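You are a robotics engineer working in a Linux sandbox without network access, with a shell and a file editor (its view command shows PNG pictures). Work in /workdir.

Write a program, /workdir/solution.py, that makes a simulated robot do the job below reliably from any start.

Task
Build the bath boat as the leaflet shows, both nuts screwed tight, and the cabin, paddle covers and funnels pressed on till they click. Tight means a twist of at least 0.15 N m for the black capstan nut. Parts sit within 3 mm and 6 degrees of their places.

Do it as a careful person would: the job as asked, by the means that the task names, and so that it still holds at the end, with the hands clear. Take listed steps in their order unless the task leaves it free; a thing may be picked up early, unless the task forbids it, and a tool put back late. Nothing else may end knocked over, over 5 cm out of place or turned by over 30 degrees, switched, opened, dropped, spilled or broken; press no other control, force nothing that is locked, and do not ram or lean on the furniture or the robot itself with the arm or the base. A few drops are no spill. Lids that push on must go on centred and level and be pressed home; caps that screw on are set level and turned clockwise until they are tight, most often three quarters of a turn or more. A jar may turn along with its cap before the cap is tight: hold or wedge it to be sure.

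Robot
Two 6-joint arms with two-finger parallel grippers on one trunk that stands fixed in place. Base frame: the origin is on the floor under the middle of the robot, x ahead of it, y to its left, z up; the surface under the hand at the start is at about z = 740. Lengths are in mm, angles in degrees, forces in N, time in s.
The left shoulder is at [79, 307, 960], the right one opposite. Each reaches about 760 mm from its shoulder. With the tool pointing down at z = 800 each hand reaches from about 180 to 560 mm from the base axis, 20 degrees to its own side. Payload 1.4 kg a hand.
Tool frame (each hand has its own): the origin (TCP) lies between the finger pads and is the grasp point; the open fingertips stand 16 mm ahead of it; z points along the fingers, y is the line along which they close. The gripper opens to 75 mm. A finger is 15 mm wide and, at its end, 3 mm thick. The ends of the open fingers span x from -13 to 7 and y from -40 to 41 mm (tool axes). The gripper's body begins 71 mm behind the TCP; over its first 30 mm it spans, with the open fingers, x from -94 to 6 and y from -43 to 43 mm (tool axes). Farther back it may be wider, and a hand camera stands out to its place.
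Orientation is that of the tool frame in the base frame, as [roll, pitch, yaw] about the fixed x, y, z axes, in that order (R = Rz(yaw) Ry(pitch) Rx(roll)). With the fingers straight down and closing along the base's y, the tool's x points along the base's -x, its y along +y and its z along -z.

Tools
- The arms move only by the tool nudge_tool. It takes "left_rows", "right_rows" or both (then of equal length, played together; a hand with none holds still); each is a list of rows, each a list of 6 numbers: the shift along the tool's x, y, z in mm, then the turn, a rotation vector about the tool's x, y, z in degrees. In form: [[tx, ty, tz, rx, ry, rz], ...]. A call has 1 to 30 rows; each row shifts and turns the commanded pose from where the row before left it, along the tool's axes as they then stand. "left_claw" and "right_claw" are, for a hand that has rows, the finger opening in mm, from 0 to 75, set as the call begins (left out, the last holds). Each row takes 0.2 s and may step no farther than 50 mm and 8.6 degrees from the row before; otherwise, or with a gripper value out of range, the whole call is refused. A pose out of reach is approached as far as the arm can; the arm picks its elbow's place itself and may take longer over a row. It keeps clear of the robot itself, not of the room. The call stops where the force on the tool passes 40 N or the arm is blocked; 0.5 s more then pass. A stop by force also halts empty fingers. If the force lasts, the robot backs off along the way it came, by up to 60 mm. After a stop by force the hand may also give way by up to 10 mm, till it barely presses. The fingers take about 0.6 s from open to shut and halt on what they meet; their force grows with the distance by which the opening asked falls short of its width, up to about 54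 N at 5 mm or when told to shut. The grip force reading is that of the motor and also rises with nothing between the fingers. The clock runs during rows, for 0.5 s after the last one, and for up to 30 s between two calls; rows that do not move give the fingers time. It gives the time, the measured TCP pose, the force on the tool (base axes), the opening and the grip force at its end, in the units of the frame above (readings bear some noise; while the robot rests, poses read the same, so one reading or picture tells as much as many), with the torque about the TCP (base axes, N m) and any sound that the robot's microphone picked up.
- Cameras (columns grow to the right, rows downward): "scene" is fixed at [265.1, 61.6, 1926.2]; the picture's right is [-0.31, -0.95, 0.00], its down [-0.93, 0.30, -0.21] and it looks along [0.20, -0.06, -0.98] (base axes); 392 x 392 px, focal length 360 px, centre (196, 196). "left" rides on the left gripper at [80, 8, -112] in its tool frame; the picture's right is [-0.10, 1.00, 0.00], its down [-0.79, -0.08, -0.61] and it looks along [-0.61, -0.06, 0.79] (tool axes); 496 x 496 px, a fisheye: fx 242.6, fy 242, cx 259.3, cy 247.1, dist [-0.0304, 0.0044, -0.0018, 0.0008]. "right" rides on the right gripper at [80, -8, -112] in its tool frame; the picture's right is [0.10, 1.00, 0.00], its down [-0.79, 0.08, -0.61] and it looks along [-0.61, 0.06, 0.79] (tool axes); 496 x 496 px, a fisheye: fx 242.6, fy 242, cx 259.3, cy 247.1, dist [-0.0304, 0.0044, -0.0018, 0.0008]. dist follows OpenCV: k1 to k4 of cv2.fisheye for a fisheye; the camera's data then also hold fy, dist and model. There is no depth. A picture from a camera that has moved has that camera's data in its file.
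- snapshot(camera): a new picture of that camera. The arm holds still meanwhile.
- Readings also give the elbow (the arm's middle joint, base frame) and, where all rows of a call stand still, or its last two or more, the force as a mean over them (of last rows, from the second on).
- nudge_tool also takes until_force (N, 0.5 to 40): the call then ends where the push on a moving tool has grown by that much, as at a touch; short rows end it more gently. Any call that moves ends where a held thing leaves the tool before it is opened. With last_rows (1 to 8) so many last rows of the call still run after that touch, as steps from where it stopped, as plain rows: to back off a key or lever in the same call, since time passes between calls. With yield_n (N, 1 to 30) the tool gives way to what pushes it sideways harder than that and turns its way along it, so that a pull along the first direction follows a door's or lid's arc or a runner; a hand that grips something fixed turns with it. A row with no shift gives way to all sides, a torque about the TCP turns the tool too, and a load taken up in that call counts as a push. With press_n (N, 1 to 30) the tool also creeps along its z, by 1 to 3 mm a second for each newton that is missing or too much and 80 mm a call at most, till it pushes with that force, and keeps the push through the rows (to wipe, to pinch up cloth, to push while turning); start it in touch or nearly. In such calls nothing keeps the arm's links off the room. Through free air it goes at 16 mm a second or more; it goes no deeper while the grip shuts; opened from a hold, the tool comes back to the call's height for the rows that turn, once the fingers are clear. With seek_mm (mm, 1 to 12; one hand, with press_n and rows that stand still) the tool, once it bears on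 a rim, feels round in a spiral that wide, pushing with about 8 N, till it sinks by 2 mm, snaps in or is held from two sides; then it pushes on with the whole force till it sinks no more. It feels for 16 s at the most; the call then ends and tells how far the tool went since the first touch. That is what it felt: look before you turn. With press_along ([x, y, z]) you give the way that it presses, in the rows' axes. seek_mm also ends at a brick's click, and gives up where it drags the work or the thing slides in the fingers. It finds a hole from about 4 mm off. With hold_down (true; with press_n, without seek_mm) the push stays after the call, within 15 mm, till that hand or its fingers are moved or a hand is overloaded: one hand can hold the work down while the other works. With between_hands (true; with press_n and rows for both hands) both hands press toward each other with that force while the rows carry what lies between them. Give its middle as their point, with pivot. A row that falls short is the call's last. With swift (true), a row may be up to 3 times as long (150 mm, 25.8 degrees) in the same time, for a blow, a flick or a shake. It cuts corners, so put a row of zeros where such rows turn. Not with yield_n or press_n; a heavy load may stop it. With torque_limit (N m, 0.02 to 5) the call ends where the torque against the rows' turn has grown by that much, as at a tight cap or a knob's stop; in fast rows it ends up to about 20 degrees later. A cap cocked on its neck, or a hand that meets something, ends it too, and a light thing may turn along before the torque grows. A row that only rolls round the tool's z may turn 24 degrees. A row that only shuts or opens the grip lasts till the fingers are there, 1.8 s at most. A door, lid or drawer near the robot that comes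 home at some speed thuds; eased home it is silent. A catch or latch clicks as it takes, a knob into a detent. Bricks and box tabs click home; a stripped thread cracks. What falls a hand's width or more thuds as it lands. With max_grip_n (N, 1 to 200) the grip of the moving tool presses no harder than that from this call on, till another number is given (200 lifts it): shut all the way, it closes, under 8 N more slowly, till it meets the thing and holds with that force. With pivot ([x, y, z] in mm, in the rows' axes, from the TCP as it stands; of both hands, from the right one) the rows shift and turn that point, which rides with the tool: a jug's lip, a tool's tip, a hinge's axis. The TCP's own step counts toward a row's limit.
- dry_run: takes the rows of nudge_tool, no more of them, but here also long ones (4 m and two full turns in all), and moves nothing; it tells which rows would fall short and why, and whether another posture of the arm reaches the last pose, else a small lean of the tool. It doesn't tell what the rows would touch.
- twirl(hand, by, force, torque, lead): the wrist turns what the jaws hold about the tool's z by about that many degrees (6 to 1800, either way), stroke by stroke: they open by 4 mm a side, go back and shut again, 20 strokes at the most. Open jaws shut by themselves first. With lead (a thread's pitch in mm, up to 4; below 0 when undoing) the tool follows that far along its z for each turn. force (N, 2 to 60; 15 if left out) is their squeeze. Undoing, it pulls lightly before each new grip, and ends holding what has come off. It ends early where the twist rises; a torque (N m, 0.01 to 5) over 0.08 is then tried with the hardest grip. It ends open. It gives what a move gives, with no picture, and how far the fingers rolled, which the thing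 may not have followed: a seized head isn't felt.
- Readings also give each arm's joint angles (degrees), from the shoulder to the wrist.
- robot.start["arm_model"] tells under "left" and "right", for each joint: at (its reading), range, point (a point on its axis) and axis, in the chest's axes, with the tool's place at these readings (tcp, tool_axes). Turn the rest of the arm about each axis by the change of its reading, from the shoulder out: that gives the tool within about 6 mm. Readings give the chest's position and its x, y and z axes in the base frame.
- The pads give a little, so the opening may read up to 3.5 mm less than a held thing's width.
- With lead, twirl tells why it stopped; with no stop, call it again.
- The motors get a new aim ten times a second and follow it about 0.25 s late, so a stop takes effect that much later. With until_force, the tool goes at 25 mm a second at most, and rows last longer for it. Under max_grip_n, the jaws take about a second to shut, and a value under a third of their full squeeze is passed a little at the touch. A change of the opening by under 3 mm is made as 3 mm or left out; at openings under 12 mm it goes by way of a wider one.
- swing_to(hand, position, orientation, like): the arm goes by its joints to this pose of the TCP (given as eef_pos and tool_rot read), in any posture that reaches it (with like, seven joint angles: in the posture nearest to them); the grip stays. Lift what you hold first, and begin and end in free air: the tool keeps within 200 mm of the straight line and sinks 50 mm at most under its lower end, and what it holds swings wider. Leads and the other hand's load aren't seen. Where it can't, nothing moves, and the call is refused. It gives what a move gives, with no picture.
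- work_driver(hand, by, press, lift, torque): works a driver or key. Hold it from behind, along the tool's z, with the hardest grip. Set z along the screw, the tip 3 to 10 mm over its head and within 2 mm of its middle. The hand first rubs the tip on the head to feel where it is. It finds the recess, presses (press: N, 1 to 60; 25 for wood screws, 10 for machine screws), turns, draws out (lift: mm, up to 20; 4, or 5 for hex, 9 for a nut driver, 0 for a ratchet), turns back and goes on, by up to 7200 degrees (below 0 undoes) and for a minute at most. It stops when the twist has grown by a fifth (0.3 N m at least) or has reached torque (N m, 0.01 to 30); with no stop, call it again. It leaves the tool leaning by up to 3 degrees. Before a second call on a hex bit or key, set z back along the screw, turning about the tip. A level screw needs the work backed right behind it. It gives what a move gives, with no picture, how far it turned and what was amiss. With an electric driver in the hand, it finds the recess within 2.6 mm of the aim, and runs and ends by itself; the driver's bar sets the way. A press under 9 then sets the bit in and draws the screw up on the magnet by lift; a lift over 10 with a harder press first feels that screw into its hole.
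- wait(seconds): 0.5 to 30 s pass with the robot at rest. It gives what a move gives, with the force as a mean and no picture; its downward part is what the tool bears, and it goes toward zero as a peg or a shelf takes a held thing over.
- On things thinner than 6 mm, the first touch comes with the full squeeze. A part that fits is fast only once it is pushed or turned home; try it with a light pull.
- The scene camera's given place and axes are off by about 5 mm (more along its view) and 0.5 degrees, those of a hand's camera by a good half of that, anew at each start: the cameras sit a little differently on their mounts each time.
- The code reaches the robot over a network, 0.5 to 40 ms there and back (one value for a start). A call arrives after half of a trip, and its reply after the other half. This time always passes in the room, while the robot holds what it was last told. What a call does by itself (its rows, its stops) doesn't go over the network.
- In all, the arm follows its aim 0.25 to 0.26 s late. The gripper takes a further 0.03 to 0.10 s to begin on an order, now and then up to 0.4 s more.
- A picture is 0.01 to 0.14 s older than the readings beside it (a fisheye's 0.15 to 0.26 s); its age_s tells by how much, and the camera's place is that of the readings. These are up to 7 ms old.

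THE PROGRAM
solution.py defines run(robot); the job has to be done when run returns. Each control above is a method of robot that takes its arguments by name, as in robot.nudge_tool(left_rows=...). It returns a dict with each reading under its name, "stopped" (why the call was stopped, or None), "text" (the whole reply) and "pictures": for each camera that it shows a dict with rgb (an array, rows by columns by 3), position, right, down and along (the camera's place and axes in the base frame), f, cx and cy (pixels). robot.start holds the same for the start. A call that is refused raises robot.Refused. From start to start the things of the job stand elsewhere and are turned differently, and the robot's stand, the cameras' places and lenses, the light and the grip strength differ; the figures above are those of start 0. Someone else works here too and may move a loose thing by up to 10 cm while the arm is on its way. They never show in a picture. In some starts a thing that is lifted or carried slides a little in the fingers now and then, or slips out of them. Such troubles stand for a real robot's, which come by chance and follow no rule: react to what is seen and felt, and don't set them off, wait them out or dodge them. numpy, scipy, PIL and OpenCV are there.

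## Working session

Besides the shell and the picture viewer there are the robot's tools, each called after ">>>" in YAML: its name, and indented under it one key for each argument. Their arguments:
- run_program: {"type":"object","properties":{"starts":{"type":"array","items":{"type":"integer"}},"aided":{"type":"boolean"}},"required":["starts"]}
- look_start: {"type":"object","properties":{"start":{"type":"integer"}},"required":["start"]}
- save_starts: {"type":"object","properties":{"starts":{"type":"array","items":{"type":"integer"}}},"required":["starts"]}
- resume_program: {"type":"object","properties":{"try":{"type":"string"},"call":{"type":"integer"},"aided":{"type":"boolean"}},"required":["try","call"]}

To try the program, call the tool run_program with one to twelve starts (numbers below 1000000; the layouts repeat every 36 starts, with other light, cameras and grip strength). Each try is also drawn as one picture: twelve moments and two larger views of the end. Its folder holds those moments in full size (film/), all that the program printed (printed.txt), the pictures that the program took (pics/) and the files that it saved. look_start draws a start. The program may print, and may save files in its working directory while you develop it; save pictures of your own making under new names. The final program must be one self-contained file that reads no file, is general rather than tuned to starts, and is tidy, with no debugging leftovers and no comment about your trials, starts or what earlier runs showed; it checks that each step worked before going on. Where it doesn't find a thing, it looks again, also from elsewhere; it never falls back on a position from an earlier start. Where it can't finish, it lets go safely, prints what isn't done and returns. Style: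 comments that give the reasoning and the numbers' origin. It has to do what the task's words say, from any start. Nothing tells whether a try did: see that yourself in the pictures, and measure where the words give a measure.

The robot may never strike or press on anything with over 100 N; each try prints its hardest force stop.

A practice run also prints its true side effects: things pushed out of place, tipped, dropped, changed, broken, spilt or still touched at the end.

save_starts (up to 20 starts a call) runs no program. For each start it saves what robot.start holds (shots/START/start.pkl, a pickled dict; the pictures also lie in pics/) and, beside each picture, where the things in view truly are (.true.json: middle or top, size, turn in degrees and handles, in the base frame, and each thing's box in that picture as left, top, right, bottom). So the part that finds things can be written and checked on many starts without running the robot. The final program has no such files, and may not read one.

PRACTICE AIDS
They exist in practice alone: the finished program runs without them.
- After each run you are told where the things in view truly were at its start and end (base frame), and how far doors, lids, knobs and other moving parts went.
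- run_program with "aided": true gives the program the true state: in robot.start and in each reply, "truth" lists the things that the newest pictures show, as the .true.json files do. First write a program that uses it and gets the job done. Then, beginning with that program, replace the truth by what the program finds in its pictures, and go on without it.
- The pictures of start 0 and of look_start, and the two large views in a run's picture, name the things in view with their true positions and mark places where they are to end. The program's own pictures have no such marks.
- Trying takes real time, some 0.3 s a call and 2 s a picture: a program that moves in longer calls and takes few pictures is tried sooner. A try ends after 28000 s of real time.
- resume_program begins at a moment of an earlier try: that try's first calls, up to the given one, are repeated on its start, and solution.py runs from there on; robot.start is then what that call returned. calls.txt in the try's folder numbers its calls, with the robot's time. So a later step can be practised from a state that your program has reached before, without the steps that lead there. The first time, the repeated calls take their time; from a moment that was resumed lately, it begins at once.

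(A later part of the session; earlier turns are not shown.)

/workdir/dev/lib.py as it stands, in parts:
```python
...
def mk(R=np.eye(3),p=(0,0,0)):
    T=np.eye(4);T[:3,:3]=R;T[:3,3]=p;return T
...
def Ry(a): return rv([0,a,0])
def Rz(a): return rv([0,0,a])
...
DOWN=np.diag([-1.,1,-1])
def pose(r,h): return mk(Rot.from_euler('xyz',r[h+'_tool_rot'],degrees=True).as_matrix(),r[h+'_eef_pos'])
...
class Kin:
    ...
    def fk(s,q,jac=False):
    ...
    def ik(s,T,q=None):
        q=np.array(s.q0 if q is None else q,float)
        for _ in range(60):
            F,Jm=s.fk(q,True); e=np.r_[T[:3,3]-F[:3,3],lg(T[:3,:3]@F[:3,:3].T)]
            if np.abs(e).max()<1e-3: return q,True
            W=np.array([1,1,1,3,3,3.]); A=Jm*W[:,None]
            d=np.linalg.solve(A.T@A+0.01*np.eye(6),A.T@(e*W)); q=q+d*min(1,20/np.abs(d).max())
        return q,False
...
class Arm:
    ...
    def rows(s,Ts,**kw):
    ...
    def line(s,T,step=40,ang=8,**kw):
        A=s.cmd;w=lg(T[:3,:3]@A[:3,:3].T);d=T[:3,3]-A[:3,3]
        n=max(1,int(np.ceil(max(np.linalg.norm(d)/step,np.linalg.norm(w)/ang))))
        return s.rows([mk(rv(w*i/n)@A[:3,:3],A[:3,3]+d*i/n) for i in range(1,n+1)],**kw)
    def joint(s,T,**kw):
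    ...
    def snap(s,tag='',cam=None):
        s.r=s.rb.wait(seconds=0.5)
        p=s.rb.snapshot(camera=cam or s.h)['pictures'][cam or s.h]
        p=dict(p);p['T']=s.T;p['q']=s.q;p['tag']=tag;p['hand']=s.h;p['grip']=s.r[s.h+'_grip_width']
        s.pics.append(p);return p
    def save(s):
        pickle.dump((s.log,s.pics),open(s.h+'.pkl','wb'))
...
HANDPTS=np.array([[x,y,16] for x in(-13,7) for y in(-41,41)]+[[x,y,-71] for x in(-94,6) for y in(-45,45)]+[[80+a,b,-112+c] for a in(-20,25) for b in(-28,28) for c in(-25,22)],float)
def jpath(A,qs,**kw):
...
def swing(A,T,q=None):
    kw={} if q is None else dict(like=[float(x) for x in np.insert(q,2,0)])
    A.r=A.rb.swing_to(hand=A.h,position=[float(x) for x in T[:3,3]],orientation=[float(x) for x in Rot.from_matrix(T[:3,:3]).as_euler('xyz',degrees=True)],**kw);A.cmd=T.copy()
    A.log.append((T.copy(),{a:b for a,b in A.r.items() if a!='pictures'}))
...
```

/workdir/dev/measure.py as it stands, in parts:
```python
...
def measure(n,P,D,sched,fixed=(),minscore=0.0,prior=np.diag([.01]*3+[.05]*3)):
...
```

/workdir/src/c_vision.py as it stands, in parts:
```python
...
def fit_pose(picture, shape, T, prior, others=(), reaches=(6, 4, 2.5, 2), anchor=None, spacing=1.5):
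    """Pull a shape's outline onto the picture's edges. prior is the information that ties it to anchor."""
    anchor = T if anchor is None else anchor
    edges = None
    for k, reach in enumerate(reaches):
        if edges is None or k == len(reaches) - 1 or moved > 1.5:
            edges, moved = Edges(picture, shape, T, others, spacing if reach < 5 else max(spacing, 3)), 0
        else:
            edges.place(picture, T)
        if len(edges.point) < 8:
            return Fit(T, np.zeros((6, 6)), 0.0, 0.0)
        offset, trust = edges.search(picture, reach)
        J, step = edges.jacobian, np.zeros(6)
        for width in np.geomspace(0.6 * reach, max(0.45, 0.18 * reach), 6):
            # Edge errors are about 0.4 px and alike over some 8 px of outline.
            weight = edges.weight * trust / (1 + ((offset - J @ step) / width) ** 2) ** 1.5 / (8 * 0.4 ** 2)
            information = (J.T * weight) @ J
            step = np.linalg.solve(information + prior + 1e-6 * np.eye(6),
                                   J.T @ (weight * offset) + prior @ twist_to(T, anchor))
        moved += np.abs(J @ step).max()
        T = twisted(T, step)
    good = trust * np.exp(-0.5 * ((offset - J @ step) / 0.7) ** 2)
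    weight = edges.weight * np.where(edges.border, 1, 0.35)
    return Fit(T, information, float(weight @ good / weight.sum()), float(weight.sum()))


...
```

```bash
cd /workdir/dev; export OMP_NUM_THREADS=1 OPENBLAS_NUM_THREADS=1; python3 - <<'E'
s=open('../src/c_vision.py').read()
s=s.replace("""        J, step = edges.jacobian, np.zeros(6)
""","""        if reach > 5:   # from afar only borders between colours can be told apart
            trust = trust * edges.border
        J, step = edges.jacobian, np.zeros(6)
""")
open('../src/c_vision.py','w').write(s)
E
cd ..; cat > solution.py <<'E'
import sys;sys.path.insert(0,'/workdir/dev')
from lib import *
def run(robot):
    L=Arm(robot,'left');R=Arm(robot,'right');rng=np.random.default_rng(1)
    t=[t for t in robot.start['truth'] if t['name'].endswith('hull')][0];c=np.array(t['centre'])
    L.joint(mk(DOWN,[300,330,980]));R.joint(mk(DOWN,[300,-330,980]))
    for A in (L,R):
        sg=1 if A is L else -1
        qs=[]
        while len(qs)<36:
            q=np.array([rng.uniform(-10,60),rng.uniform(5,80),rng.uniform(20,128),rng.uniform(-20,84),rng.uniform(55,125),rng.uniform(-112,112)])
            T=A.k.fk(q);H=HANDPTS@T[:3,:3].T+T[:3,3];C=T[:3,:3]@[80,0,-112]+T[:3,3];d=T[:3,:3].T@(c-C)
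            if H[:,2].min()<835 or H[:,0].min()<180 or H[:,0].max()>640 or (H[:,1]*sg).min()<-130 or np.linalg.norm(d)>300: continue
            if abs(np.degrees(np.arctan2(d[1],d[2])))>20 or not -30<np.degrees(np.arctan2(d[0],d[2]))<-2: continue
            qs.append(q)
        qs.sort(key=lambda q:q[5]);up=np.array([0,-8,0,0,0,0.])
        for q in qs:
            q0,_=A.k.ik(A.cmd,A.q)
            try: swing(A,A.k.fk(q+up),q+up)
            except robot.Refused as e: print(e);continue
            w=rng.choice([-2.5,2.5],6)*[1,.6,.6,1,1,1];w[1]=-abs(w[1]) if rng.random()<.5 else 1.2
            jpath(A,[q+w,q]);p=A.snap('rand');p['w']=w;p['cmd']=A.cmd.copy();p['r']=A.r['text']
        # per joint sweeps
        T=mk(Rz(-sg*35)@DOWN,c+[40,sg*10,100]);q,_=A.k.ik(T,np.array([30,40,80,50,90,0.]));swing(A,T,q)
        for j in range(6):
            for a in (3,2,1.5,1,0,-1,-3,-2,-1.5,-1,0,1):
                qq=q.copy();qq[j]+=a*(0.6 if j<3 else 1.3);A.rows([A.k.fk(qq)]);p=A.snap(f'sweep{j}');p['qc']=qq
            A.rows([A.k.fk(q)])
        for g in (60,45,30,15,0,75):
            A.rows([A.cmd]*5,claw=g);A.snap(f'grip{g}')
        A.line(mk(A.cmd[:3,:3],A.cmd[:3,3]+[0,0,80]));swing(A,mk(DOWN,[300,sg*330,980]))
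    # fingers seen by the other hand
    swing(L,mk(Rz(-90)@Ry(-50)@DOWN,[380,40,900]))
    for yaw in (0,45,90,-20):
        for g in (75,20):
            swing(R,mk(Rz(yaw)@DOWN,[380,-70,860]));R.rows([R.cmd]*4,claw=g);L.r=R.r;p=L.snap(f'finger{yaw}_{g}');p['other']=pose(L.r,'right');p['og']=L.r['right_grip_width']
    L.save();R.save()
E
```

```text
(no output)
```

>>> run_program:
  starts: [2,10,14]
  aided: true

```text
start 2: the program crashed; ended at 567 s after 790 calls; force stops 0; side effects: none; picture: runs/008_start2/film.png
truly, at the start (base frame, mm): blue boat hull middle [298.0, 32.0, 770.0], turned 83.0 degrees; steel ballast bar middle [295.0, -239.0, 750.0], turned 156.0 degrees; orange paddle wheels middle [403.0, -301.0, 774.0], turned -93.0 degrees; yellow rudder middle [465.0, -172.0, 745.0], turned -102.0 degrees; brown boat deck middle [502.0, 30.0, 751.0], turned 85.0 degrees; teal cabin roof middle [226.0, 281.0, 748.0], turned -69.0 degrees; cream wheelhouse middle [646.0, -349.0, 754.0], turned -90.0 degrees; white mast middle [424.0, -386.0, 787.0], turned -93.0 degrees; life ring middle [233.0, 451.0, 745.0], turned 153.0 degrees; black capstan nut middle [410.0, 78.0, 749.0], turned -145.0 degrees; black capstan nut middle [207.0, 375.0, 749.0], turned 167.0 degrees; red paddle cover middle [509.0, 277.0, 749.0], turned 116.0 degrees; green paddle cover middle [400.0, 362.0, 749.0], turned 101.0 degrees; white boat cabin middle [262.0, -391.0, 760.0], turned 108.0 degrees; yellow boat funnel middle [335.0, -496.0, 751.0], turned 49.0 degrees; yellow boat funnel middle [399.0, -131.0, 751.0], turned -143.0 degrees
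truly, at the end (base frame, mm): blue boat hull middle [298.0, 32.0, 770.0], turned 83.0 degrees; steel ballast bar middle [295.0, -239.0, 750.0], turned 156.0 degrees; orange paddle wheels middle [403.0, -301.0, 774.0], turned -93.0 degrees; yellow rudder middle [465.0, -172.0, 745.0], turned -102.0 degrees; brown boat deck middle [502.0, 30.0, 751.0], turned 85.0 degrees; teal cabin roof middle [226.0, 281.0, 748.0], turned -69.0 degrees; cream wheelhouse middle [646.0, -349.0, 754.0], turned -90.0 degrees; life ring middle [233.0, 451.0, 745.0], turned 153.0 degrees; black capstan nut middle [410.0, 78.0, 749.0], turned -145.0 degrees; black capstan nut middle [207.0, 375.0, 749.0], turned 167.0 degrees; red paddle cover middle [509.0, 277.0, 749.0], turned 116.0 degrees; green paddle cover middle [400.0, 362.0, 749.0], turned 101.0 degrees; white boat cabin middle [262.0, -391.0, 760.0], turned 108.0 degrees; yellow boat funnel middle [399.0, -131.0, 751.0], turned -143.0 degrees; bath boat leaflet middle [655.0, -88.0, 873.0], turned -92.0 degrees; wooden parts holder middle [401.0, -340.0, 758.0], turned -93.0 degrees
Traceback (most recent call last):
  File "solution.py", line 36, in run
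    swing(R,mk(Rz(yaw)@DOWN,[380,-70,860]));R.rows([R.cmd]*4,claw=g);L.r=R.r;p=L.snap(f'finger{yaw}_{g}');p['other']=pose(L.r,'right');p['og']=L.r['right_grip_width']
    ~~~~~^^^^^^^^^^^^^^^^^^^^^^^^^^^^^^^^^^
  File "/workdir/dev/lib.py", line 146, in swing
    A.r=A.rb.swing_to(hand=A.h,position=[float(x) for x in T[:3,3]],orientation=[float(x) for x in Rot.from_matrix(T[:3,:3]).as_euler('xyz',degrees=True)],**kw);A.cmd=T.copy()
        ~~~~~~~~~~~~~^^^^^^^^^^^^^^^^^^^^^^^^^^^^^^^^^^^^^^^^^^^^^^^^^^^^^^^^^^^^^^^^^^^^^^^^^^^^^^^^^^^^^^^^^^^^^^^^^^^^^^^^^^^^^^^^^^^^^^^^^^^^^^^^^^^^^^^^^^^
Refused: it found no way there; nothing moved

start 10: the program crashed; ended at 125 s after 147 calls; force stops 0; side effects: none; picture: runs/008_start10/film.png
truly, at the start (base frame, mm): blue boat hull middle [358.0, -65.0, 770.0], turned -88.0 degrees; steel ballast bar middle [237.0, -60.0, 750.0], turned -67.0 degrees; orange paddle wheels middle [427.0, -385.0, 774.0], turned -81.0 degrees; yellow rudder middle [185.0, -308.0, 745.0], turned 85.0 degrees; brown boat deck middle [493.0, -23.0, 751.0], turned -96.0 degrees; teal cabin roof middle [298.0, 278.0, 748.0], turned -129.0 degrees; cream wheelhouse middle [249.0, -343.0, 754.0], turned 75.0 degrees; white mast middle [465.0, -464.0, 787.0], turned -81.0 degrees; life ring middle [383.0, 381.0, 745.0], turned 144.0 degrees; black capstan nut middle [348.0, 179.0, 749.0], turned -90.0 degrees; black capstan nut middle [291.0, 376.0, 749.0], turned 117.0 degrees; red paddle cover middle [245.0, 46.0, 749.0], turned -26.0 degrees; green paddle cover middle [417.0, 295.0, 749.0], turned -101.0 degrees; white boat cabin middle [270.0, -461.0, 760.0], turned -81.0 degrees; yellow boat funnel middle [327.0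, -286.0, 751.0], turned 123.0 degrees; yellow boat funnel middle [458.0, -303.0, 751.0], turned -105.0 degrees
truly, at the end (base frame, mm): blue boat hull middle [358.0, -65.0, 770.0], turned -88.0 degrees; steel ballast bar middle [237.0, -60.0, 750.0], turned -67.0 degrees; orange paddle wheels middle [427.0, -385.0, 774.0], turned -81.0 degrees; yellow rudder middle [185.0, -308.0, 745.0], turned 85.0 degrees; brown boat deck middle [493.0, -23.0, 751.0], turned -96.0 degrees; teal cabin roof middle [298.0, 278.0, 748.0], turned -129.0 degrees; cream wheelhouse middle [249.0, -343.0, 754.0], turned 75.0 degrees; white mast middle [465.0, -464.0, 787.0], turned -81.0 degrees; life ring middle [383.0, 381.0, 745.0], turned 144.0 degrees; black capstan nut middle [348.0, 179.0, 749.0], turned -90.0 degrees; black capstan nut middle [291.0, 376.0, 749.0], turned 117.0 degrees; red paddle cover middle [245.0, 46.0, 749.0], turned -26.0 degrees; green paddle cover middle [417.0, 295.0, 749.0], turned -101.0 degrees; white boat cabin middle [270.0, -461.0, 760.0], turned -81.0 degrees; yellow boat funnel middle [327.0, -286.0, 751.0], turned 123.0 degrees; yellow boat funnel middle [458.0, -303.0, 751.0], turned -105.0 degrees
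Traceback (most recent call last):
  File "solution.py", line 24, in run
    T=mk(Rz(-sg*35)@DOWN,c+[40,sg*10,100]);q,_=A.k.ik(T,np.array([30,40,80,50,90,0.]));swing(A,T,q)
                                                                                       ~~~~~^^^^^^^
  File "/workdir/dev/lib.py", line 146, in swing
    A.r=A.rb.swing_to(hand=A.h,position=[float(x) for x in T[:3,3]],orientation=[float(x) for x in Rot.from_matrix(T[:3,:3]).as_euler('xyz',degrees=True)],**kw);A.cmd=T.copy()
        ~~~~~~~~~~~~~^^^^^^^^^^^^^^^^^^^^^^^^^^^^^^^^^^^^^^^^^^^^^^^^^^^^^^^^^^^^^^^^^^^^^^^^^^^^^^^^^^^^^^^^^^^^^^^^^^^^^^^^^^^^^^^^^^^^^^^^^^^^^^^^^^^^^^^^^^^
Refused: it found no way there; nothing moved

start 14: the program crashed; ended at 124 s after 147 calls; force stops 0; side effects: none; picture: runs/008_start14/film.png
truly, at the start (base frame, mm): blue boat hull middle [387.0, -62.0, 770.0], turned -94.0 degrees; steel ballast bar middle [372.0, -325.0, 750.0], turned -150.0 degrees; orange paddle wheels middle [510.0, -315.0, 774.0], turned -86.0 degrees; yellow rudder middle [299.0, -299.0, 745.0], turned 115.0 degrees; brown boat deck middle [501.0, -68.0, 751.0], turned -91.0 degrees; teal cabin roof middle [550.0, 289.0, 748.0], turned 175.0 degrees; cream wheelhouse middle [316.0, -546.0, 754.0], turned -9.0 degrees; white mast middle [540.0, -397.0, 787.0], turned -86.0 degrees; life ring middle [290.0, -27.0, 745.0], turned -155.0 degrees; black capstan nut middle [710.0, 188.0, 749.0], turned 169.0 degrees; black capstan nut middle [350.0, 296.0, 749.0], turned 129.0 degrees; red paddle cover middle [490.0, 186.0, 749.0], turned -71.0 degrees; green paddle cover middle [362.0, 174.0, 749.0], turned -104.0 degrees; white boat cabin middle [471.0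, -556.0, 760.0], turned -69.0 degrees; yellow boat funnel middle [271.0, -236.0, 751.0], turned -82.0 degrees; yellow boat funnel middle [386.0, -407.0, 751.0], turned 153.0 degrees
truly, at the end (base frame, mm): blue boat hull middle [387.0, -62.0, 770.0], turned -94.0 degrees; steel ballast bar middle [372.0, -325.0, 750.0], turned -150.0 degrees; orange paddle wheels middle [510.0, -315.0, 774.0], turned -86.0 degrees; yellow rudder middle [299.0, -299.0, 745.0], turned 115.0 degrees; brown boat deck middle [501.0, -68.0, 751.0], turned -91.0 degrees; teal cabin roof middle [550.0, 289.0, 748.0], turned 175.0 degrees; cream wheelhouse middle [316.0, -546.0, 754.0], turned -9.0 degrees; white mast middle [540.0, -397.0, 787.0], turned -86.0 degrees; life ring middle [290.0, -27.0, 745.0], turned -155.0 degrees; black capstan nut middle [710.0, 188.0, 749.0], turned 169.0 degrees; black capstan nut middle [350.0, 296.0, 749.0], turned 129.0 degrees; red paddle cover middle [490.0, 186.0, 749.0], turned -71.0 degrees; green paddle cover middle [362.0, 174.0, 749.0], turned -104.0 degrees; white boat cabin middle [471.0, -556.0, 760.0], turned -69.0 degrees; yellow boat funnel middle [271.0, -236.0, 751.0], turned -82.0 degrees; yellow boat funnel middle [386.0, -407.0, 751.0], turned 153.0 degrees
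Traceback (most recent call last):
  File "solution.py", line 24, in run
    T=mk(Rz(-sg*35)@DOWN,c+[40,sg*10,100]);q,_=A.k.ik(T,np.array([30,40,80,50,90,0.]));swing(A,T,q)
                                                                                       ~~~~~^^^^^^^
  File "/workdir/dev/lib.py", line 146, in swing
    A.r=A.rb.swing_to(hand=A.h,position=[float(x) for x in T[:3,3]],orientation=[float(x) for x in Rot.from_matrix(T[:3,:3]).as_euler('xyz',degrees=True)],**kw);A.cmd=T.copy()
        ~~~~~~~~~~~~~^^^^^^^^^^^^^^^^^^^^^^^^^^^^^^^^^^^^^^^^^^^^^^^^^^^^^^^^^^^^^^^^^^^^^^^^^^^^^^^^^^^^^^^^^^^^^^^^^^^^^^^^^^^^^^^^^^^^^^^^^^^^^^^^^^^^^^^^^^^
Refused: it found no way there; nothing moved
```

```bash
cd /workdir; stat -c '%n %y' runs/008_start*/solution.py runs/008_start*/printed.txt
python3 - <<'E'
s=open('/workdir/solution.py').read()
s=s.replace("def run(robot):\n    L=Arm(robot,'left');R=Arm(robot,'right');","def run(robot):\n    L=Arm(robot,'left');R=Arm(robot,'right')\n    try: go(robot,L,R)\n    except Exception as e: print(repr(e))\n    L.save();R.save()\ndef go(robot,L,R):\n    ")
s=s.replace("T=mk(Rz(-sg*35)@DOWN,c+[40,sg*10,100])","T=mk(Rz(-sg*35)@Ry(-15)@DOWN,c+[40,sg*10,100])")
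a=s.index("    # fingers seen");b=s.index("    L.save();R.save()",a)
s=s[:a]+"""    swing(L,mk(Rz(-75)@Ry(-60)@DOWN,[330,70,880]))
    for yaw in (0,45,90,-20):
        for g in (75,20):
            try: swing(R,mk(Rz(yaw)@DOWN,[350,-50,850]))
            except robot.Refused as e: print(yaw,e);continue
            R.rows([R.cmd]*4,claw=g);L.r=R.r;p=L.snap(f'finger{yaw}_{g}');p['other']=pose(L.r,'right');p['og']=L.r['right_grip_width']
"""
open('/workdir/solution.py','w').write(s)
E
```

```text
runs/008_start10/solution.py 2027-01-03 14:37:53.747803114 +0000
runs/008_start14/solution.py 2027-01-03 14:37:54.146944857 +0000
runs/008_start2/solution.py 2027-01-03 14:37:54.222971559 +0000
runs/008_start10/printed.txt 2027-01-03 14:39:19.253847894 +0000
runs/008_start14/printed.txt 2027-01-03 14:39:17.749310933 +0000
runs/008_start2/printed.txt 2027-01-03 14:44:18.772820299 +0000
```

>>> run_program:
  starts: [2,10]
  aided: true

```text
start 2: the program ran to its end; ended at 588 s after 809 calls; force stops 0; side effects: none; picture: runs/009_start2/film.png
truly, at the start (base frame, mm): blue boat hull middle [298.0, 32.0, 770.0], turned 83.0 degrees; steel ballast bar middle [295.0, -239.0, 750.0], turned 156.0 degrees; orange paddle wheels middle [403.0, -301.0, 774.0], turned -93.0 degrees; yellow rudder middle [465.0, -172.0, 745.0], turned -102.0 degrees; brown boat deck middle [502.0, 30.0, 751.0], turned 85.0 degrees; teal cabin roof middle [226.0, 281.0, 748.0], turned -69.0 degrees; cream wheelhouse middle [646.0, -349.0, 754.0], turned -90.0 degrees; white mast middle [424.0, -386.0, 787.0], turned -93.0 degrees; life ring middle [233.0, 451.0, 745.0], turned 153.0 degrees; black capstan nut middle [410.0, 78.0, 749.0], turned -145.0 degrees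; black capstan nut middle [207.0, 375.0, 749.0], turned 167.0 degrees; red paddle cover middle [509.0, 277.0, 749.0], turned 116.0 degrees; green paddle cover middle [400.0, 362.0, 749.0], turned 101.0 degrees; white boat cabin middle [262.0, -391.0, 760.0], turned 108.0 degrees; yellow boat funnel middle [335.0, -496.0, 751.0], turned 49.0 degrees; yellow boat funnel middle [399.0, -131.0, 751.0], turned -143.0 degrees
truly, at the end (base frame, mm): blue boat hull middle [298.0, 32.0, 770.0], turned 83.0 degrees; steel ballast bar middle [295.0, -239.0, 750.0], turned 156.0 degrees; orange paddle wheels middle [403.0, -301.0, 774.0], turned -93.0 degrees; yellow rudder middle [465.0, -172.0, 745.0], turned -102.0 degrees; brown boat deck middle [502.0, 30.0, 751.0], turned 85.0 degrees; teal cabin roof middle [226.0, 281.0, 748.0], turned -69.0 degrees; white mast middle [424.0, -386.0, 787.0], turned -93.0 degrees; life ring middle [233.0, 451.0, 745.0], turned 153.0 degrees; black capstan nut middle [410.0, 78.0, 749.0], turned -145.0 degrees; black capstan nut middle [207.0, 375.0, 749.0], turned 167.0 degrees; red paddle cover middle [509.0, 277.0, 749.0], turned 116.0 degrees; green paddle cover middle [400.0, 362.0, 749.0], turned 101.0 degrees; white boat cabin middle [262.0, -391.0, 760.0], turned 108.0 degrees; yellow boat funnel middle [335.0, -496.0, 751.0], turned 49.0 degrees; yellow boat funnel middle [399.0, -131.0, 751.0], turned -143.0 degrees; bath boat leaflet middle [655.0, -88.0, 873.0], turned -92.0 degrees

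start 10: the program ran to its end; ended at 594 s after 809 calls; force stops 0; side effects: none; picture: runs/009_start10/film.png
truly, at the start (base frame, mm): blue boat hull middle [358.0, -65.0, 770.0], turned -88.0 degrees; steel ballast bar middle [237.0, -60.0, 750.0], turned -67.0 degrees; orange paddle wheels middle [427.0, -385.0, 774.0], turned -81.0 degrees; yellow rudder middle [185.0, -308.0, 745.0], turned 85.0 degrees; brown boat deck middle [493.0, -23.0, 751.0], turned -96.0 degrees; teal cabin roof middle [298.0, 278.0, 748.0], turned -129.0 degrees; cream wheelhouse middle [249.0, -343.0, 754.0], turned 75.0 degrees; white mast middle [465.0, -464.0, 787.0], turned -81.0 degrees; life ring middle [383.0, 381.0, 745.0], turned 144.0 degrees; black capstan nut middle [348.0, 179.0, 749.0], turned -90.0 degrees; black capstan nut middle [291.0, 376.0, 749.0], turned 117.0 degrees; red paddle cover middle [245.0, 46.0, 749.0], turned -26.0 degrees; green paddle cover middle [417.0, 295.0, 749.0], turned -101.0 degrees; white boat cabin middle [270.0, -461.0, 760.0], turned -81.0 degrees; yellow boat funnel middle [327.0, -286.0, 751.0], turned 123.0 degrees; yellow boat funnel middle [458.0, -303.0, 751.0], turned -105.0 degrees
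truly, at the end (base frame, mm): blue boat hull middle [358.0, -65.0, 770.0], turned -88.0 degrees; steel ballast bar middle [237.0, -60.0, 750.0], turned -67.0 degrees; orange paddle wheels middle [427.0, -385.0, 774.0], turned -81.0 degrees; yellow rudder middle [185.0, -308.0, 745.0], turned 85.0 degrees; brown boat deck middle [493.0, -23.0, 751.0], turned -96.0 degrees; teal cabin roof middle [298.0, 278.0, 748.0], turned -129.0 degrees; cream wheelhouse middle [249.0, -343.0, 754.0], turned 75.0 degrees; white mast middle [465.0, -464.0, 787.0], turned -81.0 degrees; life ring middle [383.0, 381.0, 745.0], turned 144.0 degrees; black capstan nut middle [348.0, 179.0, 749.0], turned -90.0 degrees; black capstan nut middle [291.0, 376.0, 749.0], turned 117.0 degrees; red paddle cover middle [245.0, 46.0, 749.0], turned -26.0 degrees; green paddle cover middle [417.0, 295.0, 749.0], turned -101.0 degrees; white boat cabin middle [270.0, -461.0, 760.0], turned -81.0 degrees; yellow boat funnel middle [327.0, -286.0, 751.0], turned 123.0 degrees; yellow boat funnel middle [458.0, -303.0, 751.0], turned -105.0 degrees
```

```bash
cd /workdir; ls -la . dev src tmp runs | head -120
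```

```text
.:
total 44
drwxr-xr-x  9 agent agent 4096 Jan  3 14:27 .
drwxr-xr-x 22 root  root  4096 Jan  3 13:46 ..
drwxr-xr-x  3 agent agent 4096 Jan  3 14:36 dev
drwxr-xr-x  2 agent agent 4096 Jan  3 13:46 pics
drwxr-xr-x 13 agent agent 4096 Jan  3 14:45 runs
drwxr-xr-x 22 agent agent 4096 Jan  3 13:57 shots
-rw-r--r--  1 agent agent 2368 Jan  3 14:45 solution.py
drwxr-xr-x  2 agent agent 4096 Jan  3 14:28 src
drwxr-xr-x  3 agent agent 4096 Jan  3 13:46 start0
drwxr-xr-x  2 agent agent 4096 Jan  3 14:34 tmp

dev:
total 60
drwxr-xr-x 3 agent agent 4096 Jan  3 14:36 .
drwxr-xr-x 9 agent agent 4096 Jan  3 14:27 ..
drwxr-xr-x 2 agent agent 4096 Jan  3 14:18 __pycache__
-rw-r--r-- 1 agent agent 2281 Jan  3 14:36 armfit.py
-rw-r--r-- 1 agent agent 1758 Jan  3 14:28 boot.py
-rw-r--r-- 1 agent agent 1489 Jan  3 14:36 lens.py
-rw-r--r-- 1 agent agent 8955 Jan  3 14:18 lib.py
-rw-r--r-- 1 agent agent  882 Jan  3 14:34 m2.py
-rw-r--r-- 1 agent agent 2727 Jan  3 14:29 measure.py
-rw-r--r-- 1 agent agent 4438 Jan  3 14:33 shapes_param.py
-rw-r--r-- 1 agent agent  412 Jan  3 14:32 show.py
-rw-r--r-- 1 agent agent 1518 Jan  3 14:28 vis.py

runs:
total 52
drwxr-xr-x 13 agent agent 4096 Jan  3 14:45 .
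drwxr-xr-x  9 agent agent 4096 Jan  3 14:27 ..
drwxr-xr-x  3 agent agent 4096 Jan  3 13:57 002_start1
drwxr-xr-x  4 agent agent 4096 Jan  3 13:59 003_start0
drwxr-xr-x  4 agent agent 4096 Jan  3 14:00 004_start0
drwxr-xr-x  4 agent agent 4096 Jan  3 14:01 005_start0
drwxr-xr-x  4 agent agent 4096 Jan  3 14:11 006_start2
drwxr-xr-x  4 agent agent 4096 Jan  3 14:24 007_start3
drwxr-xr-x  4 agent agent 4096 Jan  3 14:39 008_start10
drwxr-xr-x  4 agent agent 4096 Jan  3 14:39 008_start14
drwxr-xr-x  4 agent agent 4096 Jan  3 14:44 008_start2
drwxr-xr-x  4 agent agent 4096 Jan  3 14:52 009_start10
drwxr-xr-x  4 agent agent 4096 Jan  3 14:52 009_start2

src:
total 36
drwxr-xr-x 2 agent agent  4096 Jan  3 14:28 .
drwxr-xr-x 9 agent agent  4096 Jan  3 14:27 ..
-rw-r--r-- 1 agent agent 10344 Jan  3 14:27 a_geometry.py
-rw-r--r-- 1 agent agent 13142 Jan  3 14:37 c_vision.py

tmp:
total 214392
drwxr-xr-x 2 agent agent      4096 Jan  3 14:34 .
drwxr-xr-x 9 agent agent      4096 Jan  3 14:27 ..
-rw-r--r-- 1 agent agent       340 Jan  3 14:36 arm_006_start2.pkl
-rw-r--r-- 1 agent agent       415 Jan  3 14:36 arm_007_start3.pkl
-rw-r--r-- 1 agent agent 107190129 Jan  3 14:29 boot.pkl
-rw-r--r-- 1 agent agent   1923309 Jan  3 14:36 m.png
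-rw-r--r-- 1 agent agent   3150170 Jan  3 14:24 m2.png
-rw-r--r-- 1 agent agent 107241366 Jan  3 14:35 meas.pkl
-rw-r--r-- 1 agent agent       323 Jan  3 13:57 mont.py
```

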